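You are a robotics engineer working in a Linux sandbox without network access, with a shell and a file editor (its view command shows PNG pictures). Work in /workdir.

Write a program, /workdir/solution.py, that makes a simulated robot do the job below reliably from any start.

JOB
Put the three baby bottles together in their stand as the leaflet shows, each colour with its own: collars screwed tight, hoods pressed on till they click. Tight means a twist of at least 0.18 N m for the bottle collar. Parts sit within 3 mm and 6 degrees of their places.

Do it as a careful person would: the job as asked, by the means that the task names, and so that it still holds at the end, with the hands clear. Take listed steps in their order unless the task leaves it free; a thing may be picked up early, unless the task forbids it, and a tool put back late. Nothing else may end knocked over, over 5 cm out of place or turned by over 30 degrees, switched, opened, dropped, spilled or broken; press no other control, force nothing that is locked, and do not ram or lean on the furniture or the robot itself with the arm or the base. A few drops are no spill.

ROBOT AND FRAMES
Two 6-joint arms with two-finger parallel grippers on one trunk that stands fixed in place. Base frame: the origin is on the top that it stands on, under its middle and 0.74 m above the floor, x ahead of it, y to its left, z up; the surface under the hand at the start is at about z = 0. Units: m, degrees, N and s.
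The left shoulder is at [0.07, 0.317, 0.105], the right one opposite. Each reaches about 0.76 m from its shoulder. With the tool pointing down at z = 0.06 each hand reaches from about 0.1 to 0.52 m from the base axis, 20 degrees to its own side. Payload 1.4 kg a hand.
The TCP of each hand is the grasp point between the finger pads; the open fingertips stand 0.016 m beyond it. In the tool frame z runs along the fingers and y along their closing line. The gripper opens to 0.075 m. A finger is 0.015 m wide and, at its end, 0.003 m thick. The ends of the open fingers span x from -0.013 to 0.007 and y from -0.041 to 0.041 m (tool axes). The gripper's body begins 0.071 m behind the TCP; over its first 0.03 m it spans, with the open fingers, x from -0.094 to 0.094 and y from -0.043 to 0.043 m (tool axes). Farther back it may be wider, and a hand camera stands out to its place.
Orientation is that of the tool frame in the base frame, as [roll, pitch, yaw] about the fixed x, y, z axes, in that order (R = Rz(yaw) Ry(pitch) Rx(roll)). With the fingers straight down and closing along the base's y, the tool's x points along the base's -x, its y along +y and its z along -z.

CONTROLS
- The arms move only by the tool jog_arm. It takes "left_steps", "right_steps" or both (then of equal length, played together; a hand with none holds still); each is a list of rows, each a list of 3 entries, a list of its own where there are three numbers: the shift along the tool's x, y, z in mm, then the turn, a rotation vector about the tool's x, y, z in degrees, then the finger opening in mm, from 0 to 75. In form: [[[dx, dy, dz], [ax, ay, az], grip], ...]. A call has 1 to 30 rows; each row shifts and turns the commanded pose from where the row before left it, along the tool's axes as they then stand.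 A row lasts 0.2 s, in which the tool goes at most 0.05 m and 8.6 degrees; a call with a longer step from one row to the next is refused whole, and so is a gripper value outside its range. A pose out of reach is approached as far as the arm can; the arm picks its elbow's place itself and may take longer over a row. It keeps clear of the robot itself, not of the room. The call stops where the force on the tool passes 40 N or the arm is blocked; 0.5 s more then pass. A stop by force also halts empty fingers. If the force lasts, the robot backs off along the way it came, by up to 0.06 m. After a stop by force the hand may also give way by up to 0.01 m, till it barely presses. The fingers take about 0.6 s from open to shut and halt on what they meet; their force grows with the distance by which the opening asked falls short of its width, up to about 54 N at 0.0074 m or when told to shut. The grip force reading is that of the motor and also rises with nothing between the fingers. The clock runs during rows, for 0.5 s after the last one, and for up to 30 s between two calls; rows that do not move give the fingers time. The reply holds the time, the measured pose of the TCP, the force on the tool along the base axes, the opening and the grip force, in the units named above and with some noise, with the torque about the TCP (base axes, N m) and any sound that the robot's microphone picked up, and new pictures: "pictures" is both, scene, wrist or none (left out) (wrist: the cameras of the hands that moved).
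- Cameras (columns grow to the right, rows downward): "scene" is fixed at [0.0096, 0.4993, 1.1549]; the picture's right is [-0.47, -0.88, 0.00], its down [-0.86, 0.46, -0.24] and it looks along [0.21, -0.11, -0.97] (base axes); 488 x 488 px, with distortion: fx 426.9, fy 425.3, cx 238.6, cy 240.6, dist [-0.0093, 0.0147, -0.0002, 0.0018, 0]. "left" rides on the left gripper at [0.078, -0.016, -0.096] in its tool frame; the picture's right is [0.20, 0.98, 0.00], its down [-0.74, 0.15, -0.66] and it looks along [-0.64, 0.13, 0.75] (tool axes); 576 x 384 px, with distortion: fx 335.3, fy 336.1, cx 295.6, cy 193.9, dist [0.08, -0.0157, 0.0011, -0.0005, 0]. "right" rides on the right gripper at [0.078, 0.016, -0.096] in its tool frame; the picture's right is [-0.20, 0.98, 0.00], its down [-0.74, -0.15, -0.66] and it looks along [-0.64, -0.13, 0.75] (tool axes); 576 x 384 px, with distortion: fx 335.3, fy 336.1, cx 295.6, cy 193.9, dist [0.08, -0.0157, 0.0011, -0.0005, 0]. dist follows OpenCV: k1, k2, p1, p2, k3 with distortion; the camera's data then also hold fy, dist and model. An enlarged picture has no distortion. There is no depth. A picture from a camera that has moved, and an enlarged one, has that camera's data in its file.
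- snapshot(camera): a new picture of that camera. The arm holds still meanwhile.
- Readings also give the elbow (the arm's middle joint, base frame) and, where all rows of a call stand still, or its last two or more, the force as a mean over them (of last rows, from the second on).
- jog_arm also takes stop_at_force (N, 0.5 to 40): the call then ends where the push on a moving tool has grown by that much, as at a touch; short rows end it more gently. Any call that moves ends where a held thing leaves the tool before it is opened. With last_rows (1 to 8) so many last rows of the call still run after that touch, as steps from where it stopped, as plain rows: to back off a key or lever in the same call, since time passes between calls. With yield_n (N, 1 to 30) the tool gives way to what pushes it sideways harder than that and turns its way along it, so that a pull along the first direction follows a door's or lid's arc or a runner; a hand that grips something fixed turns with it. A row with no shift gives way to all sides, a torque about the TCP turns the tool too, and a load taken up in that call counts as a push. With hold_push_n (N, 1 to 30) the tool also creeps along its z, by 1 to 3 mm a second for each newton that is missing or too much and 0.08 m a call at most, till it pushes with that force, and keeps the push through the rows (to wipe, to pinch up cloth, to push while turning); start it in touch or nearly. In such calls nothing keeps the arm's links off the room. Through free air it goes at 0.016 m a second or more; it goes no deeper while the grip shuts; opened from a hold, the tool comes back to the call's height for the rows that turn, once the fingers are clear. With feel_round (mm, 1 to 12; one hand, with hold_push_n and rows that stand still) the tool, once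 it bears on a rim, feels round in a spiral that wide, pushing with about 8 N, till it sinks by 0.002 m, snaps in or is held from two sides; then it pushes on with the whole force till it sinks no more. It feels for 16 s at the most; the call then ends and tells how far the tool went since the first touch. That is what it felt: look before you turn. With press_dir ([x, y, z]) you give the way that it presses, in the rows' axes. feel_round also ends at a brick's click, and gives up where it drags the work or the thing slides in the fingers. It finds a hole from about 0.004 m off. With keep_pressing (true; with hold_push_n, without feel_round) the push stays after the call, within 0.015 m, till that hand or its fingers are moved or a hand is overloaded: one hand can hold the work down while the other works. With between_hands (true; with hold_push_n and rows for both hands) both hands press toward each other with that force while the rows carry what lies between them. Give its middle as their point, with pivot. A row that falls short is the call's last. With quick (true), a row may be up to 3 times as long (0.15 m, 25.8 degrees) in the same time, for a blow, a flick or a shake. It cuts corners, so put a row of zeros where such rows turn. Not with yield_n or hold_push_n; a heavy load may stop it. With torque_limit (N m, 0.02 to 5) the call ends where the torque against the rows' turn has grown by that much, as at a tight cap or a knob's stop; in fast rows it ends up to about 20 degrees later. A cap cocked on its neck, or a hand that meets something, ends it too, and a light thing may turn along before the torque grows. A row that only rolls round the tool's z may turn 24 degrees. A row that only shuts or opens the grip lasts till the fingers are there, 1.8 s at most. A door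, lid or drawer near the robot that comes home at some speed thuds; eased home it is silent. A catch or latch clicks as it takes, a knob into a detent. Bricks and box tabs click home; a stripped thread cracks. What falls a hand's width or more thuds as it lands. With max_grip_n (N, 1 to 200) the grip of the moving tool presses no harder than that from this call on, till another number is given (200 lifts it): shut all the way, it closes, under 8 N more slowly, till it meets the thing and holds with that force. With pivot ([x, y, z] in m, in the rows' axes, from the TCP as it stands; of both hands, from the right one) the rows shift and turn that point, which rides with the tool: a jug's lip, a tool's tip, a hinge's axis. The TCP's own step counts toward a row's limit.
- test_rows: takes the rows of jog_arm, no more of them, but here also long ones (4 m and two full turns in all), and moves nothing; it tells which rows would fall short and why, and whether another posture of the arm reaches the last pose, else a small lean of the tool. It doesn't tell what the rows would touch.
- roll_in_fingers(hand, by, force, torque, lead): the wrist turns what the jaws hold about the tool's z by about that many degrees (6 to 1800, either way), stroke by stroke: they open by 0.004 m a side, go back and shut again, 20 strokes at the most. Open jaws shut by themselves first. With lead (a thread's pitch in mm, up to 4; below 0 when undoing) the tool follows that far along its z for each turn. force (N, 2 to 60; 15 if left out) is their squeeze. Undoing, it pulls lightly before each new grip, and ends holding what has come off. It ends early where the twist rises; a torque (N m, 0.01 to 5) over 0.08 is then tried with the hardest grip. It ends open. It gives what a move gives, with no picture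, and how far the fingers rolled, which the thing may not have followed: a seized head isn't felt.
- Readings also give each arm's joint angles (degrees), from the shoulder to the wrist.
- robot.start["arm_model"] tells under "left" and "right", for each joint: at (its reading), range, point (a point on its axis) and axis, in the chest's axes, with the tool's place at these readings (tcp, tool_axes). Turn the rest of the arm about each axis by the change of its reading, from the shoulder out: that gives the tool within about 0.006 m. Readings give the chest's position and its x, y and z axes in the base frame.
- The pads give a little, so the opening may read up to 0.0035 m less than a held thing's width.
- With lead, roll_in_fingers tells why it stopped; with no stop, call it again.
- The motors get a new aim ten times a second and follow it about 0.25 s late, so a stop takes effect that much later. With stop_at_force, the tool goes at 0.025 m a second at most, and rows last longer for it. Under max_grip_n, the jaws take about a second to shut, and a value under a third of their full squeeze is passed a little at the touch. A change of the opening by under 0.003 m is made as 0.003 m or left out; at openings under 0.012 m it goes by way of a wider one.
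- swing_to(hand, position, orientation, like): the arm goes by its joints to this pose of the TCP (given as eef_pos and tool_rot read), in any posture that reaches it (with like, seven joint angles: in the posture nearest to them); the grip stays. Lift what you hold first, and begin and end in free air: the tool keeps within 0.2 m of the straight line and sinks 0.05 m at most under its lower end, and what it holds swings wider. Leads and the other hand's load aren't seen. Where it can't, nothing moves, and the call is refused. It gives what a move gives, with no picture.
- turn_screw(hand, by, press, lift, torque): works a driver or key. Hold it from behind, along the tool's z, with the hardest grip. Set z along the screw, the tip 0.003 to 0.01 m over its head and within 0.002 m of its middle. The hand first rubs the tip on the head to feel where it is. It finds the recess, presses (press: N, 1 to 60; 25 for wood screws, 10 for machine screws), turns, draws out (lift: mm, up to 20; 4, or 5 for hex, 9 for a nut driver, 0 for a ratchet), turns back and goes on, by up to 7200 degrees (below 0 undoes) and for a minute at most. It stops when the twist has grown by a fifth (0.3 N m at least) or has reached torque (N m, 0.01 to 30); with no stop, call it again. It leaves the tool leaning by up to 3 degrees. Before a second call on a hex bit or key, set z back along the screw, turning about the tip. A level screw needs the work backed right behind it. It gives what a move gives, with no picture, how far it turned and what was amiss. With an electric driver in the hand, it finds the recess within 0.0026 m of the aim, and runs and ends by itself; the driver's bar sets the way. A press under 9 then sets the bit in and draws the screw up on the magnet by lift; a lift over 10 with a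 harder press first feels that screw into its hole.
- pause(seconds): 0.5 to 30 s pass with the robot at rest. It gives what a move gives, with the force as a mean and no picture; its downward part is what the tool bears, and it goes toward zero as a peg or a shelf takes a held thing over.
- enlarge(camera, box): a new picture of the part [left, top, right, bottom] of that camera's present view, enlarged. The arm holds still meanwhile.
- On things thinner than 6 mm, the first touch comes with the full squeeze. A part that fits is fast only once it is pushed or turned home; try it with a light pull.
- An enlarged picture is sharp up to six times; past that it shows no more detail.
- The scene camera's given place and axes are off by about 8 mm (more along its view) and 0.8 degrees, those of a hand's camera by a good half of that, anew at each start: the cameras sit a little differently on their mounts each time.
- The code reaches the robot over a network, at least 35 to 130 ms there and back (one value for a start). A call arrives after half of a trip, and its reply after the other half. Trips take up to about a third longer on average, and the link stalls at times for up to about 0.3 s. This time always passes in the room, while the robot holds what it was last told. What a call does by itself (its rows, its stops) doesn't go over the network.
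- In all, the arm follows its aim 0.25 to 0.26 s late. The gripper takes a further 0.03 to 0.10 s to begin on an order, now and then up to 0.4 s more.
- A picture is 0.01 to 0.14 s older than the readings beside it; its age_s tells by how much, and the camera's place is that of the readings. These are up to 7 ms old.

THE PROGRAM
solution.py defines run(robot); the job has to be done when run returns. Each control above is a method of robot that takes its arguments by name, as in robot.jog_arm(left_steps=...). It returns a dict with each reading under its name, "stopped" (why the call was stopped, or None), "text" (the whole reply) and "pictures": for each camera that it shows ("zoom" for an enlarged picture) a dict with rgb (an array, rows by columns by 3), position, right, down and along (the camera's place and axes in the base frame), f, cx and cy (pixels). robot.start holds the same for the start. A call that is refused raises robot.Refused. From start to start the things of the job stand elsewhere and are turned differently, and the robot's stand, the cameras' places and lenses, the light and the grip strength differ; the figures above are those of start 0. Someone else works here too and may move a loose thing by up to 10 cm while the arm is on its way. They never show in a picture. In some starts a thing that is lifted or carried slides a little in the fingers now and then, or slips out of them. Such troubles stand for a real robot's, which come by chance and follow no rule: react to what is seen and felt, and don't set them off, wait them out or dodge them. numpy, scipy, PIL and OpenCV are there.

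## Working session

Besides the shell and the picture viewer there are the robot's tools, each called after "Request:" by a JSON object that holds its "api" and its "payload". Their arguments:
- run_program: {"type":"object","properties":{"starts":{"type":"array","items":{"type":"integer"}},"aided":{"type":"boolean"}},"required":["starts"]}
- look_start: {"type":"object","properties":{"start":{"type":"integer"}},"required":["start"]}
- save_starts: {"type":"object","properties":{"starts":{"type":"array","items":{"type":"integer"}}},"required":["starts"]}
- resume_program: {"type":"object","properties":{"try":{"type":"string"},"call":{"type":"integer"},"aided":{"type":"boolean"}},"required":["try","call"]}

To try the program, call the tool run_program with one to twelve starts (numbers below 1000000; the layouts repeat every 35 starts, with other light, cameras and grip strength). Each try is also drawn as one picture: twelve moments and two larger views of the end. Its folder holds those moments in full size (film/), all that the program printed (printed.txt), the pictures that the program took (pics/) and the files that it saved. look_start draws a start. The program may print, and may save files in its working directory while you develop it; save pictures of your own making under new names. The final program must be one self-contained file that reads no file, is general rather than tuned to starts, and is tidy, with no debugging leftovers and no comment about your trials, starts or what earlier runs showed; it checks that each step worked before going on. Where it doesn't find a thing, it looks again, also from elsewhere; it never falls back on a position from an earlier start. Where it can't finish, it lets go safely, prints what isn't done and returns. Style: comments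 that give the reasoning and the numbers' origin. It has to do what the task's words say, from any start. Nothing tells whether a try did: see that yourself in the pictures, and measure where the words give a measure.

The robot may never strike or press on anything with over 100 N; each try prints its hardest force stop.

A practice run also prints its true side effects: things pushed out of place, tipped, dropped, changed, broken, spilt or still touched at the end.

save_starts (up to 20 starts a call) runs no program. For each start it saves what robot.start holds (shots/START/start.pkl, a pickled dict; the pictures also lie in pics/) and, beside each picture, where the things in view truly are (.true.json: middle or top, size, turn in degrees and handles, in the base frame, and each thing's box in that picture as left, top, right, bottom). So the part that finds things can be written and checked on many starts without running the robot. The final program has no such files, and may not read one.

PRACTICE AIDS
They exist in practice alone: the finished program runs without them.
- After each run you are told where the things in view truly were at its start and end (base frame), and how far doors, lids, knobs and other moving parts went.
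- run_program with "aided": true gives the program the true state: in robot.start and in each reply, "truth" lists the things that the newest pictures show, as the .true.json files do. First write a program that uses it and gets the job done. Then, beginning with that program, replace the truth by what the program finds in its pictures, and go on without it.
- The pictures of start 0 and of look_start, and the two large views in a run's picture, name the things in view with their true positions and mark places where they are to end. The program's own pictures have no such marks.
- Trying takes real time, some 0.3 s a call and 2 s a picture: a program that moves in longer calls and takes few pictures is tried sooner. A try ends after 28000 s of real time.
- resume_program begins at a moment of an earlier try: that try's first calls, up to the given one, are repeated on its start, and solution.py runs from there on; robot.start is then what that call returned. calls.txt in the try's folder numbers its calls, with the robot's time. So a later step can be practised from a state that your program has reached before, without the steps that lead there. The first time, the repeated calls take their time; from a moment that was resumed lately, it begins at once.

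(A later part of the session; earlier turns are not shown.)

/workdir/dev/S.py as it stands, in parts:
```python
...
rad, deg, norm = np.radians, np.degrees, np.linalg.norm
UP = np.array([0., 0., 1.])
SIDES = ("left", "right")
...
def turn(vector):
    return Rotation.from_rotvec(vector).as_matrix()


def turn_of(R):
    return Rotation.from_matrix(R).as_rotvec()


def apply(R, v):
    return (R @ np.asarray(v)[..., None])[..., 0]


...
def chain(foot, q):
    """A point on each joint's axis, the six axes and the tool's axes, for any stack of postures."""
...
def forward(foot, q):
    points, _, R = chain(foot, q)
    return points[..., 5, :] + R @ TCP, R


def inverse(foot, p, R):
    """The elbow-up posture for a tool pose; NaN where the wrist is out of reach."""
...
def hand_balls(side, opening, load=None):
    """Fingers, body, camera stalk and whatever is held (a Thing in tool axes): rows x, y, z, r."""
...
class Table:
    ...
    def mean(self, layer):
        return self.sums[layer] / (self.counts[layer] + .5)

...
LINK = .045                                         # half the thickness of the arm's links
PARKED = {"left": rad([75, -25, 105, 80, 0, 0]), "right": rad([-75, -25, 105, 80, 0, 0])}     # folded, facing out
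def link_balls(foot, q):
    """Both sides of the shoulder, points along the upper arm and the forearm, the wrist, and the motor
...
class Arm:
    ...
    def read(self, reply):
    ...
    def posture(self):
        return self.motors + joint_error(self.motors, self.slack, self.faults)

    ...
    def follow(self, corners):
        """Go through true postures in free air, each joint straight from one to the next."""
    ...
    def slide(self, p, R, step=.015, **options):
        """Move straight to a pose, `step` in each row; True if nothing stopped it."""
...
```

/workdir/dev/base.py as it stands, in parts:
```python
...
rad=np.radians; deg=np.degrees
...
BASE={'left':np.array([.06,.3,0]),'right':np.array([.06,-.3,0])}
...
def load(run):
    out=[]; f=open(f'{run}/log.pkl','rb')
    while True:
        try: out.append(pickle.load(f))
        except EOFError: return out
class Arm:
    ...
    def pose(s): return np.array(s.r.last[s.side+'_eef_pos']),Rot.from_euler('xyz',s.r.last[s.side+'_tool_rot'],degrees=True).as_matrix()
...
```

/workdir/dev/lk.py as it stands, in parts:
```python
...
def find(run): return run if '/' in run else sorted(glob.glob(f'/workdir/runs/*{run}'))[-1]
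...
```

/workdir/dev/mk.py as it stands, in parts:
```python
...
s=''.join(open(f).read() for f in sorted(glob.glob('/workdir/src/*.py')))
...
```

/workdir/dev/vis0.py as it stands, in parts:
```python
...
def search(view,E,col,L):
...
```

```bash
cd /workdir; cat dev/mk.py; cat dev/exp/drop.py; cat dev/wrap.py | head -150
```

```text
import glob,sys,re
s=''.join(open(f).read() for f in sorted(glob.glob('/workdir/src/*.py')))
open('/workdir/dev/S.py','w').write(s)
if sys.argv[1:2]==['dev']:
    for x in sys.argv[2:]: s+='\n'+open(f'/workdir/dev/exp/{x}.py').read()
    open('/workdir/solution.py','w').write("import os\nos.environ['OMP_NUM_THREADS']=os.environ['OPENBLAS_NUM_THREADS']='1'\nSOURCE=r'''"+s+"'''\n"+'''import sys,types; sys.path.insert(0,'/workdir/dev')
import wrap
def run(robot):
    open('S.py','w').write(SOURCE); S=types.ModuleType('S'); exec(compile(SOURCE,'S.py','exec'),S.__dict__); wrap.run(S,robot)
''')
if sys.argv[1:]==['final']: open('/workdir/solution.py','w').write(s)

_run=run
class Dropper:
    def __init__(s,robot): s.r=robot; s.start=robot.start; s.Refused=robot.Refused; s.on=False; s.rng=np.random.default_rng(); s.count=0
    def snapshot(s,**k): return s.r.snapshot(**k)
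    def jog_arm(s,**k):
        key=[x for x in k if x.endswith('_steps')][0]; rows=k[key]
        if not(s.on and len(rows)>5 and s.count<4 and s.rng.random()<.2): return s.r.jog_arm(**k)
        s.count+=1; i=s.rng.integers(0,len(rows)-3); w=min(75,1000*s.on.opening+14); print('DROP',s.on.load,'row',i,'of',len(rows))
        s.r.jog_arm(**{key:rows[:i]+[[a,b,w] for a,b,_ in rows[i:i+2]]})
        d=dict(s.r.jog_arm(**{key:[[[0,0,0],[0,0,0],rows[0][2]]]*3})); d['stopped']='dropped on purpose'; return d
def run(robot):
    D=Dropper(robot); follow=Arm.follow
    def follow_(self,corners):
        D.on=self.load and self
        try: follow(self,corners)
        finally: D.on=False
    Arm.follow=follow_; _run(D)
"dev wrapper: logs calls, sightings and truth comparisons"
import os,sys,time,traceback,pickle,builtins
import numpy as np
from base import Log
HALF=dict(bottle=.055,vent=.0415,teat=.0185,collar=.0135,hood=.0235,ring=.0115)
def plain(t): return (t.kind,t.colour,t.place.copy(),t.axis.copy(),t.dent.copy())
def instrument(S,r,out,looks):
    np.set_printoptions(precision=2,suppress=True,linewidth=220)
    import cv2; cv2.setNumThreads(1)
    G={}
    def w(*a): out.write(f'[{r.n} {r.last["time_s"]:.0f}s] '+' '.join(map(str,a))+'\n'); out.flush()
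    def pr(*a):
        w(*a)
        if str(a[0]).startswith(('trouble','given','not done')):
            G['troubles']=G.get('troubles',0)+1
            if G['troubles']<3 and str(a[0]).startswith('trouble'): builtins.print(r.n,str(a[0])[9:90])
    S.print=pr
    def truth(t):
        p=t.carried(*t.holder.pose()) if t.holder else t; c=p.at(HALF[t.kind])
        o=[x for x in r.last.get('truth',[]) if x['name'].split()[-1]==t.kind]
        if not o: return ''
        x=min(o,key=lambda x:S.norm(x['centre']-c)); e=(c-x['centre'])*1000
        return f' e({e[0]:.1f},{e[1]:.1f},{e[2]:.1f}) t{S.deg(np.arccos(p.axis[2])):.0f}/{x.get("tilt",0)}' if S.norm(e)<60 else ''
    fit=S.fit; track=S.World.track; study=S.World.study
    def fit_(view,guess,cov,others=(),*a):
        s=fit(view,guess,cov,others,*a); G.setdefault('fits',[]).append((guess,s,others)); G.setdefault('covs',[]).append(cov); return s
    def track_(self,view,thing):
        G['fits']=[]; G['covs']=[]; s=track(self,view,thing); G['seen'].append((thing,s,*G['fits'][0])); g,f,o=G['fits'][0]
        G['rec'].append(dict(guess=plain(g),cov=G['covs'][0],fit=f and plain(f.thing),score=f and f.score,share=f and f.share,others=[plain(x) for x in o],res=s,held=bool(thing.holder),seated=thing.seated)); return s
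    def study_(self,view,*a):
        G['seen']=[]; G['rec']=[]; before=list(self.things); shown=study(self,view,*a); f=sys._getframe(1); names=[]
        while f and len(names)<4 and f.f_code.co_name not in('assemble','run'): names.append(f.f_code.co_name); f=f.f_back
        w('  look',view.arm.side[0],view.n if view.n!=r.n else '','<'.join([x for x in names[1:] if x not in('g','add_part')][:2]),' '.join(f'{t.colour[0]}{t.kind[0]}{"*"*bool(t.holder)}{s.score*100:.0f}/{s.share*10:.0f}{"" if sc else "!" if sc==0 else "?"}'+(truth(t) if (t.holder or t is G.get("part") or t is G.get("top")) and t in self.things else '') for t,sc,g,s,o in G['seen'] if s and s.share>.25),
          *[f'+{t}{t.middle()}' for t in self.things if t not in before],*[f'-{t}' for t in before if t not in self.things])
        a=view.arm; pickle.dump(dict(n=view.n,side=a.side,faults=a.faults,mount=a.mount,wood=a.wood,motors=view.motors,slack=view.slack,opening=view.opening,rec=G['rec'],where=names[1:],things=[(plain(t),t.holder and t.holder.side,t.seated,t.credit) for t in self.things]),looks); looks.flush()
        return shown
    vi=S.View.__init__
    def vi_(self,*a): vi(self,*a); self.n=r.n
    S.View.__init__=vi_
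    play=S.Arm.play
    def play_(self,aims,*a,**k):
        aims=list(aims); rec=dict(side=self.side,n=r.n+1,aim0=self.aim.copy(),m0=self.motors.copy(),aims=np.array(aims),k=k,by=sys._getframe(1).f_code.co_name,rest=k.get('rest',2))
        x=play(self,aims,*a,**k); rec.update(aim1=self.aim.copy(),m1=self.motors.copy(),ok=x,F=self.reading('ft_force')); pickle.dump(rec,plays); plays.flush()
        if 'torque_limit' in k: w('  turn F',rec['F'],'T',self.reading('ft_torque'),'STOP'*('torque' in self.halt) or self.halt[:60],self.heard[-40:])
        if rec['by']=='press' and k.get('rest')==3: w('  press F',rec['F'],self.halt[:60],self.heard[-40:])
        return x
    S.Arm.play=play_; plays=open(os.path.dirname(os.path.abspath(looks.name))+'/plays.pkl','wb')
    route=S.route
    def route_(arm,q1,room,*a):
        t=time.process_time(); ok=False
        try: x=route(arm,q1,room,*a); ok=x; return x
        finally:
            t=time.process_time()-t
            if not ok or len(ok)>1: pickle.dump(dict(n=r.n,side=arm.side,q0=arm.posture(),q1=q1,foot=arm.foot(),balls=arm.balls(),faults=arm.faults,room=room.__dict__,way=ok,t=t),open('routes.pkl','ab'))
    S.route=route_
    S.fit=fit_; S.World.track=track_; S.World.study=study_
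    def trace(name,fn):
        f=getattr(S.Job,name)
        def g(self,*a,**k):
            t=time.process_time(); G['job']=self; fn(self,a,None); x=f(self,*a,**k); fn(self,a,(x,time.process_time()-t)); return x
        setattr(S.Job,name,g)
    def cg(s,a,x):
        G['part']=a[0]; G['top']=a[1][-1]
        if x: (arm,grip,R),t=x; w('grip',a[0],a[0].middle(),'axis',a[0].axis,arm.side,'lean',round(S.lean_of(grip)),'h',round(1000*S.height_of(grip)),'q',S.deg(S.inverse(arm.foot(),*S.tool_for(grip,a[0].place,a[0].axis,R))).round(),f'{t:.1f}s')
    trace('choose_grip',cg)
    trace('put',lambda s,a,x: x or w('put',a[0].load,'lean',round(S.lean_of(a[0].load)),'open',a[0].opening,'q',S.deg(S.inverse(a[0].foot(),*S.tool_for(a[0].load,S.seat_of(a[1],a[0].load.kind),S.UP,a[2]))).round()))
    trace('set_down',lambda s,a,x: x or w('set_down',a[0].load))
    def lg(s,a,x):
        if not x: p,R=a[0].pose(); l=a[0].load; w('let_go off',(p+R@l.place-a[1])*1000,'F',a[0].reading('ft_force'),(a[0].reply['stopped'] or '')[:50])
    trace('let_go',lg)
    def st(s,a,x):
        G['part']=a[0]
        if x: base=S.base_of(a[1],a[0].kind); w('sits',x[0],(a[0].middle()-base.at(S.HANDLING[a[0].kind].seat+S.MIDDLE[a[0].kind]))*1000,'tilt',round(S.deg(np.arccos(a[0].axis[2])),1))
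    trace('sits',st)
    def cs(s,a,x):
        G['part']=a[0][-1]
        if x: w('stroke',x[0][0].side,round(S.lean_of(x[0][1])),S.deg(x[0][2]))
    trace('choose_stroke',cs)
    trace('survey',lambda s,a,x: x and w('survey',f'{x[1]:.0f}s cpu','leaflet',np.array(s.leaflet),'pegs',np.array(s.pegs).ravel(),'missing',s.world.missing(),len(s.world.things)))
    trace('survey',lambda s,a,x: x and pickle.dump(dict(means=[np.float16(s.table.mean(i)) for i in range(3)],leaflet=s.leaflet,pegs=s.pegs,things=[plain(t) for t in s.world.things]),open('table.pkl','wb')))
    return G
def run(S,robot):
    r=Log(robot); t0=time.time(); out=open('trace.txt','w'); G=instrument(S,r,out,open('looks.pkl','wb'))
    try: S.run(r)
    except Exception: traceback.print_exc(file=out); traceback.print_exc(limit=-3,file=sys.stdout)
    import resource; j=G.get('job'); print('END',j and [j.stage(s) for s in j.stacks.values()],'MB',resource.getrusage(0).ru_maxrss//1024,'troubles',G.get('troubles',0),'calls',r.n,'robot',round(r.last['time_s']),'wall',round(time.time()-t0),'cpu',round(time.process_time()))
```

```bash
cd /workdir && cat > dev/exp/guard.py <<'E'
def run(robot):
    import pickle,time
    arms=[Arm(robot,s) for s in SIDES]
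    for arm in arms:
        (p, R), pitch_axis = arm.pose(), chain(0, arm.posture())[1][1]
        arm.slide(p + (.2 - p[2]) * UP, turn(rad(-22) * pitch_axis) @ R, .03)
        arm.follow([PARKED[arm.side]])
    arm=arms[0]; rng=np.random.default_rng(1); out=[]
    home=rad([0,-25,105,70,0,0]); arm.follow([home])
    t0=time.time()
    while len(out)<900 and time.time()-t0<500:
        q=rng.uniform(rad([-150,-50,60,-20,-80,-115]),rad([110,70,172,86,80,115]))
        p,R=forward(BASE['left'],q); b=hand_balls('left',.05); h=p+b[:,:3]@R.T; l=link_balls(BASE['left'],q)
        if h[:,2].min()<0 or l[2:,2].min()<.04: continue
        allp=np.r_[h,l[6:]]
        near=min(norm(allp[:,:2],axis=1).min()-.05,norm(allp-[.06,.3,.06],axis=1).min())
        if near>.13: continue
        op=rng.choice([10.,75.])
        way=arm.aim+np.linspace(0,1,31)[:,None]**.6*(q-arm.aim)
        P,RR=forward(0,way); back=RR[:-1].swapaxes(1,2)
        rows=[[s.tolist(),a.tolist(),float(op)] for s,a in zip(1000*apply(back,np.diff(P,axis=0)),deg(turn_of(back@RR[1:])))]
        try: d=robot.r.test_rows(left_steps=rows) if hasattr(robot,'r') else robot.test_rows(left_steps=rows); txt=d['text']
        except Exception as e: txt='EXC '+repr(e)
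        out.append((way,op,txt))
        if len(out)<4: print(txt[:700])
    pickle.dump(out,open('guard.pkl','wb')); print(len(out),time.time()-t0)
E
cat dev/base.py; python3 dev/mk.py dev guard
```

```text
import numpy as np, pickle, time, cv2
from scipy.spatial.transform import Rotation as Rot
rad=np.radians; deg=np.degrees
L1,L2,BEND,D4,R0,Z0=.264,.25226,rad(13.76),.074,.02,.105
TCP=np.array([.044,0,.1663])
BASE={'left':np.array([.06,.3,0]),'right':np.array([.06,-.3,0])}
LO={'right':rad([-148,-88,2,-88,-88,-118]),'left':rad([-173,-88,2,-88,-88,-118])}
HI={'right':rad([173,118,175,88,88,118]),'left':rad([148,118,175,88,88,118])}
def canon(side,j):
    q=np.array([j[0],j[1],j[3],j[4],j[5]-90,j[6]],float)
    if side=='left': q*= [-1,1,1,1,-1,-1]
    return rad(q)
def rx(a): c,s=np.cos(a),np.sin(a); return np.array([[1,0,0],[0,c,-s],[0,s,c]])
def ry(a): c,s=np.cos(a),np.sin(a); return np.array([[c,0,s],[0,1,0],[-s,0,c]])
def rz(a): c,s=np.cos(a),np.sin(a); return np.array([[c,-s,0],[s,c,0],[0,0,1]])
def fk(side,q):
    a=q[1];b=q[1]+q[2]-BEND;th=q[1]+q[2]+q[3]
    r=R0+L1*np.sin(a)+L2*np.sin(b)+D4*np.sin(th); z=Z0+L1*np.cos(a)+L2*np.cos(b)+D4*np.cos(th)
    R=rz(q[0])@ry(th)@rx(q[4])@rz(q[5])
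    return BASE[side]+[r*np.cos(q[0]),r*np.sin(q[0]),z]+R@TCP,R
def ik(side,p,R):
    W=p-R@TCP-BASE[side]; f=np.arctan2(W[1],W[0]); M=rz(-f)@R
    q5=-np.arcsin(np.clip(M[1,2],-1,1)); th=np.arctan2(M[0,2],M[2,2])%(2*np.pi); q6=np.arctan2(M[1,0],M[1,1])
    r=np.hypot(W[0],W[1])-R0-D4*np.sin(th); z=W[2]-Z0-D4*np.cos(th)
    c=(r*r+z*z-L1*L1-L2*L2)/(2*L1*L2)
    if abs(c)>1: return None
    e=np.arccos(c); q2=np.arctan2(r,z)-np.arctan2(L2*np.sin(e),L1+L2*c)
    q=np.array([f,q2,e+BEND,th-q2-e-BEND,q5,q6])
    if (q<LO[side]).any() or (q>HI[side]).any(): return None
    return q
def tool(az,tilt,roll=0):
    "tool leaning outward along azimuth az by tilt from straight down (deg)"
    return rz(rad(az))@ry(np.pi-rad(tilt))@rz(rad(roll))
def rv(R): return Rot.from_matrix(R).as_rotvec()
def ex(v): return Rot.from_rotvec(v).as_matrix()
class Log:
    def __init__(s,robot): s.robot=robot; s.start=robot.start; s.Refused=robot.Refused; s.n=0; s.f=open('log.pkl','wb'); s.put('start',{},robot.start); s.last=dict(robot.start)
    def put(s,name,k,r):
        d={a:b for a,b in r.items() if a!='pictures'}
        d['pictures']={c:{a:(b if a!='rgb' else cv2.imencode('.png',b)[1]) for a,b in p.items()} for c,p in (r.get('pictures') or {}).items()}
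        pickle.dump((s.n,name,k,d),s.f); s.f.flush()
    def __getattr__(s,name):
        def f(**k):
            s.n+=1; r=getattr(s.robot,name)(**k); s.put(name,k,r); s.last.update(r); return r
        return f
def load(run):
    out=[]; f=open(f'{run}/log.pkl','rb')
    while True:
        try: out.append(pickle.load(f))
        except EOFError: return out
class Arm:
    def __init__(s,robot,side): s.r=robot; s.side=side; s.grip=75; s.sync()
    def pose(s): return np.array(s.r.last[s.side+'_eef_pos']),Rot.from_euler('xyz',s.r.last[s.side+'_tool_rot'],degrees=True).as_matrix()
    def q(s): return canon(s.side,s.r.last[s.side+'_joint angles'])
    def sync(s): s.p,s.R=s.pose()
    def play(s,poses,still=0,**k):
        rows=[]
        for p,R in poses:
            rows.append([(1000*s.R.T@(p-s.p)).tolist(),deg(rv(s.R.T@R)).tolist(),s.grip]); s.p,s.R=p,R
        rows+=[[[0,0,0],[0,0,0],s.grip]]*still
        for i in range(0,len(rows),30):
            r=s.r.jog_arm(**{s.side+'_steps':rows[i:i+30]},**k)
            if r['stopped']: print('STOP',r['stopped']); s.sync(); break
        return r
    def line(s,p,R=None,step=.03,ang=7,**k):
        R=s.R if R is None else R; p=np.array(p,float); w=rv(s.R.T@R)
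        n=int(max(np.linalg.norm(p-s.p)/step,deg(np.linalg.norm(w))/ang))+1
        return s.play([(s.p+(p-s.p)*t,s.R@ex(w*t)) for t in np.arange(1,n+1)/n],**k)
    def joints(s,q,**k):
        q0=ik(s.side,s.p,s.R)
        if q0 is None: q0=s.q()
        n=1
        while True:
            P=[fk(s.side,q0+(q-q0)*t) for t in np.arange(n+1)/n]
            if all(np.linalg.norm(a[0]-b[0])<.04 and deg(np.linalg.norm(rv(a[1].T@b[1])))<7.5 for a,b in zip(P,P[1:])): break
            n+=1
        return s.play(P[1:],**k)
    def err(s):
        p,R=s.pose(); return (1000*(p-s.p)).round(1),deg(rv(R@s.R.T)).round(2)
CAM={'left':(np.array([.078,-.016,-.096]),np.array([[0.203, 0.979, 0.0], [-0.738, 0.153, -0.657], [-0.644, 0.133, 0.754]]).T),
     'right':(np.array([.078,.016,-.096]),np.array([[-0.203, 0.979, 0.0], [-0.738, -0.153, -0.657], [-0.644, -0.133, 0.754]]).T)}
def proj(pic,X):
    v=(np.atleast_2d(X)-pic['position'])@np.array([pic['right'],pic['down'],pic['along']]).T
    x=v[:,:2]/v[:,2:]
    if 'dist' in pic:
        r2=(x*x).sum(1,keepdims=True); x=x*(1+pic['dist'][0]*r2+pic['dist'][1]*r2*r2)
    return x*pic['f']+[pic['cx'],pic['cy']]

def getpic(d,c=None):
    p=dict(d['pictures'][c] if c else list(d['pictures'].values())[0]); p['rgb']=cv2.imdecode(p['rgb'],1); return p
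```

Request:
{"api": "run_program", "payload": {"starts": [146], "aided": true}}

```text
start 146: the program ran to its end; ended at 14 s after 5 calls; force stops 0; side effects: none; picture: runs/031_start146/film.png
truly, at the start (base frame, m): bottle stand middle [0.356, 0.161, 0.016], turned -15.0 degrees; baby bottle middle [0.309, 0.604, 0.063], turned 172.0 degrees; bottle vent middle [0.144, 0.442, 0.016], turned -39.0 degrees; bottle teat middle [0.22, 0.522, 0.027], turned -142.0 degrees; baby bottle middle [0.43, 0.565, 0.063], turned -180.0 degrees; bottle vent middle [0.321, 0.485, 0.02], turned 79.0 degrees; bottle teat middle [0.293, 0.404, 0.027], turned -121.0 degrees; baby bottle middle [0.22, 0.626, 0.063], turned 13.0 degrees; bottle vent middle [0.442, 0.382, 0.017], turned 167.0 degrees; bottle teat middle [0.546, 0.491, 0.019], turned 38.0 degrees; teat hood middle [0.3, -0.192, 0.032], turned -6.0 degrees; bottle collar middle [0.24, 0.031, 0.022], turned 24.0 degrees; teat hood middle [0.464, -0.182, 0.032], turned -51.0 degrees; bottle collar middle [0.501, -0.06, 0.019], turned -103.0 degrees; teat hood middle [0.175, -0.143, 0.032], turned -175.0 degrees; drying board middle [0.315, 0.511, 0.022], turned -88.0 degrees
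truly, at the end (base frame, m): bottle stand middle [0.356, 0.161, 0.016], turned -15.0 degrees; baby bottle middle [0.309, 0.604, 0.063], turned 172.0 degrees; bottle vent middle [0.144, 0.442, 0.016], turned -39.0 degrees; bottle teat middle [0.22, 0.522, 0.027], turned -142.0 degrees; baby bottle middle [0.43, 0.565, 0.063], turned -180.0 degrees; bottle vent middle [0.321, 0.485, 0.02], turned 79.0 degrees; bottle teat middle [0.293, 0.404, 0.027], turned -121.0 degrees; baby bottle middle [0.22, 0.626, 0.063], turned 13.0 degrees; bottle vent middle [0.442, 0.382, 0.017], turned 167.0 degrees; bottle teat middle [0.546, 0.491, 0.019], turned 38.0 degrees; teat hood middle [0.3, -0.192, 0.032], turned -6.0 degrees; bottle collar middle [0.24, 0.031, 0.022], turned 24.0 degrees; bottle collar middle [0.501, -0.06, 0.019], turned -103.0 degrees; teat hood middle [0.175, -0.143, 0.032], turned -175.0 degrees; drying board middle [0.315, 0.511, 0.022], turned -88.0 degrees; leaflet middle [0.615, 0.22, 0.133], turned -90.0 degrees
END None MB 106 troubles 0 calls 5 robot 14 wall 10 cpu 2
```

```bash
cd /workdir && cat runs/031_start146/trace.txt | tail -20; cat runs/031_start146/printed.txt | head -20 | cut -c1-900; ls runs/031_start146
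```

```text
[5 14s] EXC AttributeError("'function' object has no attribute 'test_rows'")
[5 14s] EXC AttributeError("'function' object has no attribute 'test_rows'")
[5 14s] EXC AttributeError("'function' object has no attribute 'test_rows'")
[5 14s] 900 1.1166610717773438
END None MB 106 troubles 0 calls 5 robot 14 wall 10 cpu 2
S.py
calls.txt
film
film.png
guard.pkl
log.pkl
looks.pkl
pics
plays.pkl
printed.txt
solution.py
trace.txt
```

```bash
cd /workdir && python3 - <<'E'
s=open('dev/exp/guard.py').read()
s=s.replace("robot.r.test_rows(left_steps=rows) if hasattr(robot,'r') else robot.test_rows(left_steps=rows)","robot.robot.test_rows(left_steps=rows)")
open('dev/exp/guard.py','w').write(s)
E
python3 dev/mk.py dev guard
```

```text
(no output)
```

Request:
{"api": "run_program", "payload": {"starts": [146], "aided": true}}

```text
start 146: the program ran to its end; ended at 137 s after 905 calls; force stops 0; side effects: none; picture: runs/032_start146/film.png
truly, at the start (base frame, m): bottle stand middle [0.356, 0.161, 0.016], turned -15.0 degrees; baby bottle middle [0.309, 0.604, 0.063], turned 172.0 degrees; bottle vent middle [0.144, 0.442, 0.016], turned -39.0 degrees; bottle teat middle [0.22, 0.522, 0.027], turned -142.0 degrees; baby bottle middle [0.43, 0.565, 0.063], turned -180.0 degrees; bottle vent middle [0.321, 0.485, 0.02], turned 79.0 degrees; bottle teat middle [0.293, 0.404, 0.027], turned -121.0 degrees; baby bottle middle [0.22, 0.626, 0.063], turned 13.0 degrees; bottle vent middle [0.442, 0.382, 0.017], turned 167.0 degrees; bottle teat middle [0.546, 0.491, 0.019], turned 38.0 degrees; teat hood middle [0.3, -0.192, 0.032], turned -6.0 degrees; bottle collar middle [0.24, 0.031, 0.022], turned 24.0 degrees; teat hood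 middle [0.464, -0.182, 0.032], turned -51.0 degrees; bottle collar middle [0.501, -0.06, 0.019], turned -103.0 degrees; teat hood middle [0.175, -0.143, 0.032], turned -175.0 degrees; drying board middle [0.315, 0.511, 0.022], turned -88.0 degrees
truly, at the end (base frame, m): bottle stand middle [0.356, 0.161, 0.016], turned -15.0 degrees; baby bottle middle [0.309, 0.604, 0.063], turned 172.0 degrees; bottle vent middle [0.144, 0.442, 0.016], turned -39.0 degrees; bottle teat middle [0.22, 0.522, 0.027], turned -142.0 degrees; baby bottle middle [0.43, 0.565, 0.063], turned -180.0 degrees; bottle vent middle [0.321, 0.485, 0.02], turned 79.0 degrees; bottle teat middle [0.293, 0.404, 0.027], turned -121.0 degrees; baby bottle middle [0.22, 0.626, 0.063], turned 13.0 degrees; bottle vent middle [0.442, 0.382, 0.017], turned 167.0 degrees; bottle teat middle [0.546, 0.491, 0.019], turned 38.0 degrees; teat hood middle [0.3, -0.192, 0.032], turned -6.0 degrees; bottle collar middle [0.24, 0.031, 0.022], turned 24.0 degrees; bottle collar middle [0.501, -0.06, 0.019], turned -103.0 degrees; teat hood middle [0.175, -0.143, 0.032], turned -175.0 degrees; drying board middle [0.315, 0.511, 0.022], turned -88.0 degrees; leaflet middle [0.615, 0.22, 0.133], turned -90.0 degrees
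END None MB 106 troubles 0 calls 5 robot 14 wall 186 cpu 3
```

```bash
cd /workdir && cat runs/032_start146/trace.txt | tail -20 | cut -c1-900; python3 - <<'E'
import pickle,re,collections
o=pickle.load(open('/workdir/runs/032_start146/guard.pkl','rb'))
c=collections.Counter(re.sub(r'[\d.]+','#',t)[:230] for _,_,t in o)
for k,v in c.most_common(12): print(v,k)
E
```

```text
[5 14s] left hand would fall short: row 28, 29, 30 (row 28: the arm would meet the robot's body; short by 0.003 m and 1.0 degrees; no clear posture reaches the last pose from here)
[5 14s] left hand would fall short: row 28, 29, 30 (row 28: the arm would meet the robot's body; short by 0.007 m and 1.0 degrees; no clear posture reaches the last pose from here; it does with the tool turned by [-12.0, -4.0, -9.0] degrees about the base axes)
[5 14s] every row is in reach
[5 14s] 900 175.88826155662537
452 every row is in reach
12 left hand would fall short: row #, #, #, #, #, #, #, #, #, #, #, #, #, # (row #: the arm would meet the robot's body; short by # m and # degrees; another posture of the arm reaches the last pose)
11 left hand would fall short: row #, #, #, #, #, #, #, #, #, #, #, #, #, # (row #: the arm would meet the robot's body; short by # m and # degrees; no clear posture reaches the last pose from here)
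11 left hand would fall short: row #, #, #, #, #, #, #, #, #, #, # (row #: the arm would meet the robot's body; short by # m and # degrees; another posture of the arm reaches the last pose)
10 left hand would fall short: row #, #, #, #, #, #, #, #, # (row #: the arm would meet the robot's body; short by # m and # degrees; no clear posture reaches the last pose from here)
10 left hand would fall short: row #, #, #, #, #, #, #, #, #, #, #, #, #, #, # (row #: the arm would meet the robot's body; short by # m and # degrees; another posture of the arm reaches the last pose)
9 left hand would fall short: row #, #, #, #, #, #, #, #, #, #, #, #, #, #, #, # (row #: the arm would meet the robot's body; short by # m and # degrees; no clear posture reaches the last pose from here)
9 left hand would fall short: row #, #, #, #, #, #, #, #, #, #, #, #, #, #, #, #, #, # (row #: the arm would meet the robot's body; short by # m and # degrees; another posture of the arm reaches the last pose)
9 left hand would fall short: row #, #, #, #, #, #, # (row #: the arm would meet the robot's body; short by # m and # degrees; no clear posture reaches the last pose from here)
8 left hand would fall short: row #, #, # (row #: the arm would meet the robot's body; short by # m and # degrees; no clear posture reaches the last pose from here)
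8 left hand would fall short: row #, #, #, #, #, #, #, #, #, #, #, #, #, #, #, #, #, #, #, #, # (row #: the arm would meet the robot's body; short by # m and # degrees; no clear posture reaches the last pose from here)
8 left hand would fall short: row #, #, #, # (row #: the arm would meet the robot's body; short by # m and # degrees; no clear posture reaches the last pose from here)
```

```bash
cd /workdir && cat > /tmp/g.py <<'E'
import sys; sys.path.insert(0,'/workdir/dev')
from S import *
import pickle,re,collections
np.set_printoptions(precision=3,suppress=True,linewidth=200)
o=pickle.load(open('/workdir/runs/032_start146/guard.pkl','rb'))
B=[];OK=[];why=collections.Counter()
for way,op,t in o:
    m=re.search(r'\(row (\d+): ([^;]*); short by ([\d.]+)',t)
    if not m: OK+=[(q,op) for q in way[5:]]; continue
    why[m.group(2)]+=1; i=int(m.group(1)); OK+=[(q,op) for q in way[5:i]]
    if 'body' in m.group(2): B.append((way[i],op,way[i-1]))
foot=BASE['left']
def feats(q,op):
    p,R=forward(foot,q); b=hand_balls('left',op/1000); h=p+b[:,:3]@R.T; l=link_balls(foot,q)
    own=(np.min([norm(h-l[k],axis=-1) for k in range(5)],0)-.05-b[:,3]).min()
    def rod(P,r,a,bb):
        t=np.clip((P-a)@(bb-a)/((bb-a)@(bb-a)),0,1); return norm(P-a-t[:,None]*(bb-a),axis=1)-r
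    P=np.r_[h,l[4:]]; r=np.r_[b[:,3],[LINK]*len(l[4:])]
    return own,(rod(P,r,foot,foot+.1*UP)-LINK).min(),min((rod(P,r,0*UP,UP)-.045).min(),(rod(P,r,0*UP,.08*UP)-.07).min()),h[:,2].min()
if __name__=='__main__':
    print(why,len(OK))
    F=np.array([feats(q,op) for q,op,_ in B]); g=F[:,:3].min(1); k=F[:,:3].argmin(1)
    for j,nm in enumerate(['own','base','mast']): print(nm,(k==j).sum(),np.percentile(g[k==j],[0,10,25,50,75,90,100]))
    for i in np.argsort(-g)[:30]: print(deg(B[i][0]).round(),B[i][1],F[i])
E
python3 /tmp/g.py
```

```text
Counter({"the arm would meet the robot's body": 378, 'the arm would meet the other arm': 67, "the arm can't take that pose from this posture": 3}) 18483
own 136 [-0.034 -0.021 -0.015 -0.008 -0.     0.012  0.03 ]Traceback (most recent call last):
  File "/tmp/g.py", line 23, in <module>
    for j,nm in enumerate(['own','base','mast']): print(nm,(k==j).sum(),np.percentile(g[k==j],[0,10,25,50,75,90,100]))
                                                                        ~~~~~~~~~~~~~^^^^^^^^^^^^^^^^^^^^^^^^^^^^^^^^
    return _quantile_unchecked(
        a, q, axis, out, overwrite_input, method, keepdims, weights)
    return _ureduce(a,
                    func=_quantile_ureduce_func,
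    ...<5 lines>...
                    overwrite_input=overwrite_input,
                    method=method)
    r = func(a, **kwargs)
    result = _quantile(arr,
                       quantiles=q,
    ...<2 lines>...
                       out=out,
                       weights=wgt)
    slices_having_nans = np.isnan(arr[-1, ...])
                                  ~~~^^^^^^^^^
IndexError: index -1 is out of bounds for axis 0 with size 0
```

```bash
cd /workdir && sed -i 's/    for j,nm in enumerate(\[.own.,.base.,.mast.\]): print(nm,(k==j).sum(),np.percentile(g\[k==j\],\[0,10,25,50,75,90,100\]))/    for j,nm in enumerate(["own","base","mast"]): print(nm,(k==j).sum(),(k==j).any() and np.percentile(g[k==j],[0,10,25,50,75,90,100]))/' /tmp/g.py && python3 /tmp/g.py
```

```text
Counter({"the arm would meet the robot's body": 378, 'the arm would meet the other arm': 67, "the arm can't take that pose from this posture": 3}) 18483
own 136 [-0.034 -0.021 -0.015 -0.008 -0.     0.012  0.03 ]
base 0 False
mast 242 [-0.087 -0.074 -0.057 -0.047 -0.038 -0.022  0.035]
[-77.  31.  94.  20.  35.  39.] 75.0 [0.229 0.123 0.035 0.026]
[ 46.  13. 127.  78. -25.  25.] 75.0 [0.03  0.059 0.272 0.053]
[ 55.  20. 125.  81.  -5. -53.] 75.0 [0.027 0.03  0.298 0.002]
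[-128.  -10.  139.   62.   56.   71.] 10.0 [0.027 0.043 0.048 0.047]
[-64.  -9. 134.  79.  -6. -70.] 10.0 [0.025 0.044 0.063 0.041]
[ 84. -21. 150.  24. -57.  -4.] 75.0 [0.022 0.045 0.143 0.035]
[-80.  19. 110.   3.  20. -83.] 75.0 [0.22  0.12  0.022 0.056]
[-53. -28. 134.  79.   5. -55.] 10.0 [0.021 0.052 0.103 0.077]
[-43.  -5. 150.  62.  62. -13.] 75.0 [0.018 0.053 0.028 0.045]
[ 33. -33. 136.  76.  -1.  47.] 10.0 [0.017 0.045 0.148 0.076]
[-122.    0.   73.   -6.  -17.   -1.] 10.0 [0.264 0.114 0.016 0.435]
[ 23. -33. 135.  78.   9.  54.] 10.0 [0.016 0.04  0.168 0.073]
[-61. -24. 135.  77.  16. -22.] 10.0 [0.015 0.046 0.095 0.075]
[-48. -43. 139.  75. -15.  44.] 10.0 [0.014 0.039 0.156 0.089]
[ 43. -23. 139.  81. -30.  79.] 10.0 [0.013 0.039 0.153 0.093]
[ 72. -27. 141.  67. -17. -95.] 75.0 [0.013 0.04  0.116 0.033]
[ -6.  11. 143.  73.  35. -80.] 10.0 [0.012 0.031 0.123 0.033]
[-16.  -9. 143.  73.  36. -85.] 10.0 [0.011 0.039 0.106 0.062]
[-41. -20. 137.  76.  12. -26.] 10.0 [0.011 0.041 0.133 0.063]
[ 34. -20. 146.  64. -34.  38.] 10.0 [0.011 0.043 0.17  0.053]
[ 45.  -8. 146.  76. -52.  40.] 75.0 [0.01  0.043 0.201 0.085]
[ 72.  -1. 140.  81.  33. -28.] 10.0 [0.008 0.039 0.23  0.079]
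[ 61. -24. 155.  54. -57.  24.] 75.0 [0.008 0.034 0.135 0.047]
[-51. -42. 159.  52.  64. 107.] 75.0 [0.008 0.035 0.016 0.038]
[-99. -32. 141.  79.  36. -28.] 10.0 [0.008 0.037 0.037 0.1  ]
[-87. -36. 144.  74.  30. -51.] 10.0 [0.008 0.038 0.054 0.084]
[-48. -34. 144.  77.  35. -56.] 10.0 [0.007 0.038 0.078 0.096]
[-83.  32.  89.  14.  31.  17.] 10.0 [0.239 0.123 0.007 0.058]
[  1. -29. 142.  78.  19. -60.] 10.0 [0.005 0.033 0.154 0.07 ]
[-19. -44. 160.  48.  46.  64.] 75.0 [0.005 0.012 0.12  0.011]
```

```bash
cd /workdir && cat > /tmp/g2.py <<'E'
import sys; sys.path.insert(0,'/tmp')
from g import *
for q in ([-111,-10,157,34,-51,90],[-81,35,73,44,12,29],[20,-20,143,67,12,62],[-83,-21,141,59,-3,51],[-68,-16,146,59,-16,92],[-78,-24,148,61,-26,78],[-83,-30,153,51,-33,108]):
    q=rad(q); p,R=forward(foot,q); P,A,_=chain(foot,q); print(deg(q),np.array(feats(q,69)),'tcp',p,'wrist',P[4],'j4',P[3],'motor',link_balls(foot,q)[-1],'cam',p+R@[.082,-.016,-.1])
# neighbours of the trap
q=rad([-111,-10,157,34,-51,90])
Q=np.array([b[0] for b in B]); i=np.argsort(norm(Q-q,axis=1))[:5]
for k in i: print('ref',deg(Q[k]).round(),B[k][1],np.array(feats(*B[k][:2])))
Q=np.array([b[0] for b in OK]); i=np.argsort(norm(Q-q,axis=1))[:5]
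for k in i: print('ok',deg(Q[k]).round(),OK[k][1],np.array(feats(*OK[k])))
E
python3 /tmp/g2.py; python3 - <<'E'
import sys; sys.path.insert(0,'/workdir/dev')
from lk import *
for r in ('030_start146','030_start148','030_start152'):
    st=pickle.load(open(find(r)+'/log.pkl','rb'))[3]; print(st['pictures']['scene']['position'])
E
```

```text
[-111.  -10.  157.   34.  -51.   90.] [ 0.041  0.068 -0.009  0.033] tcp [0.151 0.099 0.048] wrist [0.004 0.154 0.118] j4 [0.003 0.153 0.192] motor [-0.018  0.098  0.117] cam [0.131 0.121 0.175]
[-81.  35.  73.  44.  12.  29.] [0.229 0.124 0.017 0.054] tcp [ 0.125 -0.198  0.072] wrist [ 0.132 -0.152  0.237] j4 [ 0.126 -0.118  0.303] motor [ 0.14  -0.204  0.265] cam [ 0.153 -0.079  0.116]
[ 20. -20. 143.  67.  12.  62.] [-0.003  0.02   0.186  0.009] tcp [0.158 0.339 0.033] wrist [0.206 0.353 0.197] j4 [0.218 0.357 0.27 ] motor [0.261 0.373 0.187] cam [0.094 0.406 0.125]
[-83. -21. 141.  59.  -3.  51.] [0.031 0.054 0.024 0.026] tcp [0.12  0.162 0.042] wrist [0.081 0.132 0.207] j4 [0.08  0.134 0.281] motor [0.088 0.073 0.208] cam [0.16  0.233 0.144]
[-68. -16. 146.  59. -16.  92.] [0.026 0.044 0.076 0.007] tcp [0.194 0.203 0.028] wrist [0.121 0.15  0.174] j4 [0.125 0.139 0.247] motor [0.143 0.095 0.165] cam [0.244 0.217 0.147]
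[-78. -24. 148.  61. -26.  78.] [0.015 0.04  0.054 0.04 ] tcp [0.195 0.204 0.056] wrist [0.09  0.16  0.185] j4 [0.091 0.154 0.259] motor [0.102 0.102 0.18 ] cam [0.215 0.23  0.182]
[-83. -30. 153.  51. -33. 108.] [0.021 0.047 0.046 0.045] tcp [0.204 0.157 0.062] wrist [0.076 0.167 0.177] j4 [0.075 0.175 0.251] motor [0.084 0.108 0.183] cam [0.219 0.162 0.192]
ref [-104.  -22.  149.   49.  -23.   82.] 75.0 [ 0.048  0.069 -0.003  0.02 ]
ref [-99.  -2. 136.  56. -53.  71.] 10.0 [ 0.099  0.113 -0.057  0.085]
ref [-101.  -23.  142.    9.  -35.   63.] 75.0 [ 0.132  0.106 -0.042  0.11 ]
ref [-135.  -29.  156.   29.  -28.   61.] 10.0 [0.054 0.078 0.004 0.026]
ref [-104.    3.  111.   20.  -57.   88.] 75.0 [ 0.203  0.115 -0.061  0.186]
ok [-111.   -4.  161.   27.  -53.   77.] 75.0 [ 0.034  0.057 -0.007  0.005]
ok [-113.   -3.  162.   26.  -54.   79.] 75.0 [0.03  0.052 0.001 0.004]
ok [-108.   -4.  160.   28.  -51.   75.] 75.0 [ 0.038  0.062 -0.015  0.006]
ok [-115.   -3.  164.   25.  -55.   80.] 75.0 [0.025 0.047 0.009 0.002]
ok [-106.   -5.  159.   29.  -50.   74.] 75.0 [ 0.042  0.066 -0.021  0.007]
[-0.89  1.36  0.51]
[-0.29  1.78  0.68]
[-0.09  1.19  0.41]
```

```bash
cd /workdir && cat > /tmp/g3.py <<'E'
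import sys; sys.path.insert(0,'/tmp')
from g import *
def allb(q,op):
    p,R=forward(foot,q); b=hand_balls('left',op/1000); l=link_balls(foot,q)
    return np.r_[np.c_[p+b[:,:3]@R.T,b[:,3]],np.c_[l[4:],[LINK]*len(l[4:])]]
F=np.array([feats(q,op) for q,op,_ in B]); M=[B[i] for i in np.nonzero((F[:,2]<F[:,0]-.02))[0]]
A=np.array([allb((q+q0)/2,op) for q,op,q0 in M])
def gaps(x,A):
    a,b=np.array([x[0],x[1],0]),np.array([x[2],x[3],.5]); P=A[...,:3]
    t=np.clip((P-a)@(b-a)/((b-a)@(b-a)),0,3); return norm(P-a-t[...,None]*(b-a),axis=-1)-A[...,3]-x[4]
r=least_squares(lambda x:gaps(x,A).min(1),[0,0,0,0,.02],loss='soft_l1',f_scale=.01); print(r.x,np.percentile(r.fun,[0,5,25,50,75,95,100]),len(M))
g=gaps(r.x,A); k=g.argmin(1); near=A[np.arange(len(A)),k]; n=A.shape[1]
for i in np.argsort(-r.fun)[:16]: print(r.fun[i].round(3),k[i]-n,near[i],deg(M[i][0]).round())
print('low'); 
for i in np.argsort(r.fun)[:6]: print(r.fun[i].round(3),k[i]-n,near[i],deg(M[i][0]).round())
for kk in np.unique(k): print(kk-n,(k==kk).sum(),np.median(r.fun[k==kk]).round(3),end=' | ')
print(); print('trap',gaps(r.x,allb(rad([-111,-10,157,34,-51,90]),69)).min())
for z0 in np.arange(0,.6,.06):
    m=(near[:,2]>z0)&(near[:,2]<z0+.06)
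    if m.any(): print('%.2f'%z0,m.sum(),np.percentile(r.fun[m],[10,50,90]))
E
python3 /tmp/g3.py; python3 - <<'E'
from PIL import Image
import glob
f=sorted(glob.glob('/workdir/runs/030_start146/film/*')); print(f[-4:])
E
```

```text
[ 0.085  0.016 -0.026  0.01  -0.008] [-0.036 -0.023 -0.008  0.     0.008  0.032  0.087] 238
0.087 -105 [0.018 0.073 0.036 0.001] [-135.  -29.  156.   29.  -28.   61.]
0.066 -5 [0.124 0.036 0.29  0.045] [-77.  31.  94.  20.  35.  39.]
0.058 -5 [0.117 0.02  0.292 0.045] [-79.  34.  86.  69.  30. -80.]
0.051 -4 [0.112 0.029 0.275 0.045] [-80.  19. 110.   3.  20. -83.]
0.046 -9 [ 0.035 -0.043  0.242  0.018] [-84.   3. 107.  20.  19. -53.]
0.045 -62 [0.021 0.032 0.124 0.002] [-132.  -39.  157.   19.  -65.  -94.]
0.042 -4 [0.102 0.024 0.284 0.045] [-83.  19. 107.  16.  51. -56.]
0.041 -5 [0.099 0.025 0.296 0.045] [-83.  32.  89.  14.  31.  17.]
0.04 -1 [0.011 0.085 0.184 0.045] [-104.  -22.  149.   49.  -23.   82.]
0.034 -1 [0.127 0.035 0.127 0.045] [-77.  11. 128.  82.  53. -20.]
0.033 -5 [0.089 0.014 0.307 0.045] [-85.  33.  80.  79.  44. -53.]
0.033 -40 [0.065 0.045 0.104 0.005] [-66. -14. 138.  44.  41. -52.]
0.032 -4 [0.095 0.007 0.275 0.045] [-85.  23. 104.  23.  58. -43.]
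0.032 -4 [0.074 0.036 0.348 0.045] [-88.  13.  96.  30.  33. -21.]
0.03 -11 [-0.021  0.049  0.543  0.019] [-133.  -27.   84.   17.   15.   87.]
0.024 -47 [0.073 0.035 0.06  0.003] [-65.  -1. 133.  45.  35. -45.]
low
-0.036 -12 [0.063 0.016 0.101 0.045] [-90.  29. 120.  65. -65.  97.]
-0.035 -14 [0.011 0.014 0.324 0.045] [-106.   -9.   98.   58.  -24.   37.]
-0.033 -13 [0.044 0.01  0.191 0.045] [-99.  12. 112.  70. -62. -73.]
-0.032 -3 [0.027 0.018 0.269 0.045] [-99.   7. 120.  76. -33.  63.]
-0.03 -12 [0.028 0.007 0.281 0.045] [-98.  -4. 116.  27.  -2.  34.]
-0.029 -14 [-0.002  0.008  0.425  0.045] [-99. -17.  97.  23.  22. -85.]
-105 2 0.049 | -100 1 0.016 | -90 1 0.017 | -82 3 0.011 | -79 1 0.006 | -75 1 0.004 | -74 2 0.001 | -72 1 0.004 | -71 3 0.011 | -70 3 0.004 | -69 1 0.003 | -68 2 0.004 | -66 3 0.01 | -62 1 0.045 | -49 1 0.006 | -47 2 0.019 | -40 3 0.013 | -31 1 0.003 | -30 1 0.006 | -28 2 0.006 | -27 1 0.0 | -26 1 0.007 | -25 2 0.003 | -23 2 0.004 | -22 4 -0.002 | -21 5 0.009 | -20 8 -0.001 | -19 4 -0.003 | -18 1 0.003 | -17 8 0.012 | -16 9 -0.005 | -15 4 -0.002 | -14 36 -0.011 | -13 10 -0.006 | -12 11 -0.019 | -11 7 0.007 | -10 8 0.005 | -9 18 0.004 | -5 6 0.037 | -4 10 -0.002 | -3 20 -0.006 | -2 2 -0.024 | -1 26 -0.003 | 
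trap 0.055829582059485766
0.00 1 [0.087 0.087 0.087]
0.06 7 [-0.017  0.014  0.027]
0.12 27 [-0.013  0.005  0.019]
0.18 41 [-0.019 -0.001  0.014]
0.24 56 [-0.017 -0.001  0.037]
0.30 47 [-0.019 -0.003  0.013]
0.36 24 [-0.02  -0.004  0.011]
0.42 20 [-0.019  0.001  0.012]
0.48 6 [-0.005  0.002  0.011]
0.54 7 [-0.005  0.004  0.025]
['/workdir/runs/030_start146/film/08_466s.png', '/workdir/runs/030_start146/film/09_586s.png', '/workdir/runs/030_start146/film/10_807s.png', '/workdir/runs/030_start146/film/11_854s.png']
```

View /workdir/runs/030_start146/film/11_854s.png

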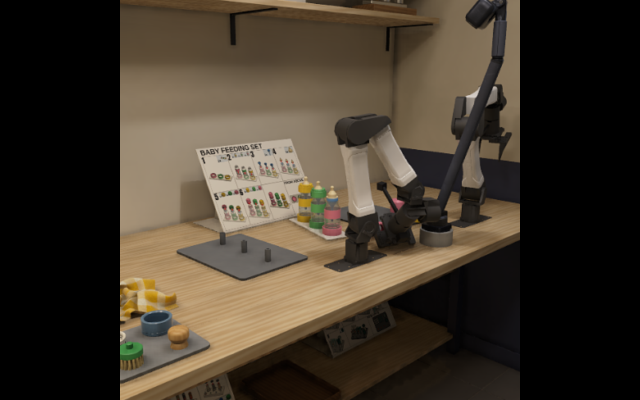

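```bash
cd /workdir && cat > dev/exp/escape.py <<'E'
def run(robot):
    import pickle
    r=robot.robot; d=r.start; j=d['left_joint angles']
    q0=inverse(BASE['left'],np.array(d['left_eef_pos']),Rotation.from_euler('xyz',rad(d['left_tool_rot'])).as_matrix()); print(deg(q0))
    rng=np.random.default_rng(0); out=[]
    def rows(way,op=69):
        P,RR=forward(0,np.array(way)); back=RR[:-1].swapaxes(1,2)
        return [[s.tolist(),a.tolist(),float(op)] for s,a in zip(1000*apply(back,np.diff(P,axis=0)),deg(turn_of(back@RR[1:])))]
    print('still',r.test_rows(left_steps=rows([q0,q0]))['text'][:200])
    for jn in range(6):
        print(jn,[(a,r.test_rows(left_steps=rows([q0,q0+rad(a)*np.eye(6)[jn]]))['text'][:5]) for a in (-7,-3,-1,-.3,.3,1,3,7)])
    for i in range(200):
        dq=rng.normal(0,1,6)*rad(rng.choice([1,3,6])); out.append((dq,r.test_rows(left_steps=rows([q0,q0+dq]))['text']))
    pickle.dump((q0,out),open('esc.pkl','wb'))
    print(np.mean([t.startswith('every') for _,t in out]))
E
python3 dev/mk.py dev escape
```

```text
(no output)
```

Request:
{"api": "resume_program", "payload": {"try": "030_start146", "call": 441, "aided": true}}

```text
start 146: the program ran to its end; ended at 779 s after 249 calls; force stops 0; side effects: none; picture: runs/033_start146/film.png
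truly, at the start (base frame, m): bottle stand middle [0.356, 0.161, 0.016], turned -15.0 degrees; baby bottle middle [0.309, 0.604, 0.063], turned 172.0 degrees; bottle vent middle [0.144, 0.442, 0.016], turned -39.0 degrees; bottle teat middle [0.22, 0.522, 0.027], turned -142.0 degrees; baby bottle middle [0.43, 0.565, 0.063], turned -180.0 degrees; bottle vent middle [0.321, 0.485, 0.02], turned 79.0 degrees; bottle teat middle [0.293, 0.404, 0.027], turned -121.0 degrees; baby bottle middle [0.22, 0.626, 0.063], turned 13.0 degrees; bottle vent middle [0.442, 0.382, 0.017], turned 167.0 degrees; bottle teat middle [0.546, 0.491, 0.019], turned 38.0 degrees; teat hood middle [0.3, -0.192, 0.032], turned -6.0 degrees; bottle collar middle [0.24, 0.031, 0.022], turned 24.0 degrees; teat hood middle [0.464, -0.182, 0.032], turned -51.0 degrees; bottle collar middle [0.501, -0.06, 0.019], turned -103.0 degrees; teat hood middle [0.175, -0.143, 0.032], turned -175.0 degrees; drying board middle [0.315, 0.511, 0.022], turned -88.0 degrees
truly, at the end (base frame, m): bottle stand middle [0.356, 0.161, 0.016], turned -15.0 degrees; baby bottle middle [0.271, 0.183, 0.064], turned 124.0 degrees; bottle vent middle [0.443, 0.14, 0.091], turned 9.0 degrees; bottle teat middle [0.271, 0.184, 0.147], turned 124.0 degrees; baby bottle middle [0.357, 0.161, 0.064], turned 122.0 degrees; bottle vent middle [0.271, 0.184, 0.091], turned 86.0 degrees; bottle teat middle [0.358, 0.162, 0.147], turned -172.0 degrees; baby bottle middle [0.442, 0.139, 0.064], turned -86.0 degrees; bottle vent middle [0.358, 0.161, 0.091], turned 22.0 degrees; bottle teat middle [0.442, 0.14, 0.147], turned 30.0 degrees; bottle collar middle [0.153, 0.09, 0.026], turned -112.0 degrees; teat hood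 middle [0.3, -0.192, 0.032], turned -6.0 degrees; bottle collar middle [0.357, 0.161, 0.126], turned 44.0 degrees; bottle collar middle [0.442, 0.139, 0.126], turned -93.0 degrees; drying board middle [0.324, -0.085, 0.004], turned -92.0 degrees
END None MB 99 troubles 0 calls 0 robot 745 wall 27 cpu 1
```

```bash
cd /workdir && cut -c1-300 $(ls -d runs/033* | tail -1)/trace.txt
```

```text
[0 745s] [-110.73  -10.3   156.93   33.45  -50.9    89.98]
[0 745s] still every row is in reach
[0 745s] 0 [(-7, 'left '), (-3, 'left '), (-1, 'every'), (-0.3, 'every'), (0.3, 'every'), (1, 'every'), (3, 'every'), (7, 'every')]
[0 745s] 1 [(-7, 'every'), (-3, 'every'), (-1, 'every'), (-0.3, 'every'), (0.3, 'every'), (1, 'every'), (3, 'every'), (7, 'left ')]
[0 745s] 2 [(-7, 'left '), (-3, 'every'), (-1, 'every'), (-0.3, 'every'), (0.3, 'every'), (1, 'left '), (3, 'left '), (7, 'left ')]
[0 745s] 3 [(-7, 'every'), (-3, 'every'), (-1, 'every'), (-0.3, 'every'), (0.3, 'every'), (1, 'every'), (3, 'left '), (7, 'left ')]
[0 745s] 4 [(-7, 'every'), (-3, 'every'), (-1, 'every'), (-0.3, 'every'), (0.3, 'every'), (1, 'every'), (3, 'left '), (7, 'left ')]
[0 745s] 5 [(-7, 'every'), (-3, 'every'), (-1, 'every'), (-0.3, 'every'), (0.3, 'every'), (1, 'every'), (3, 'every'), (7, 'left ')]
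[0 745s] 0.515
```

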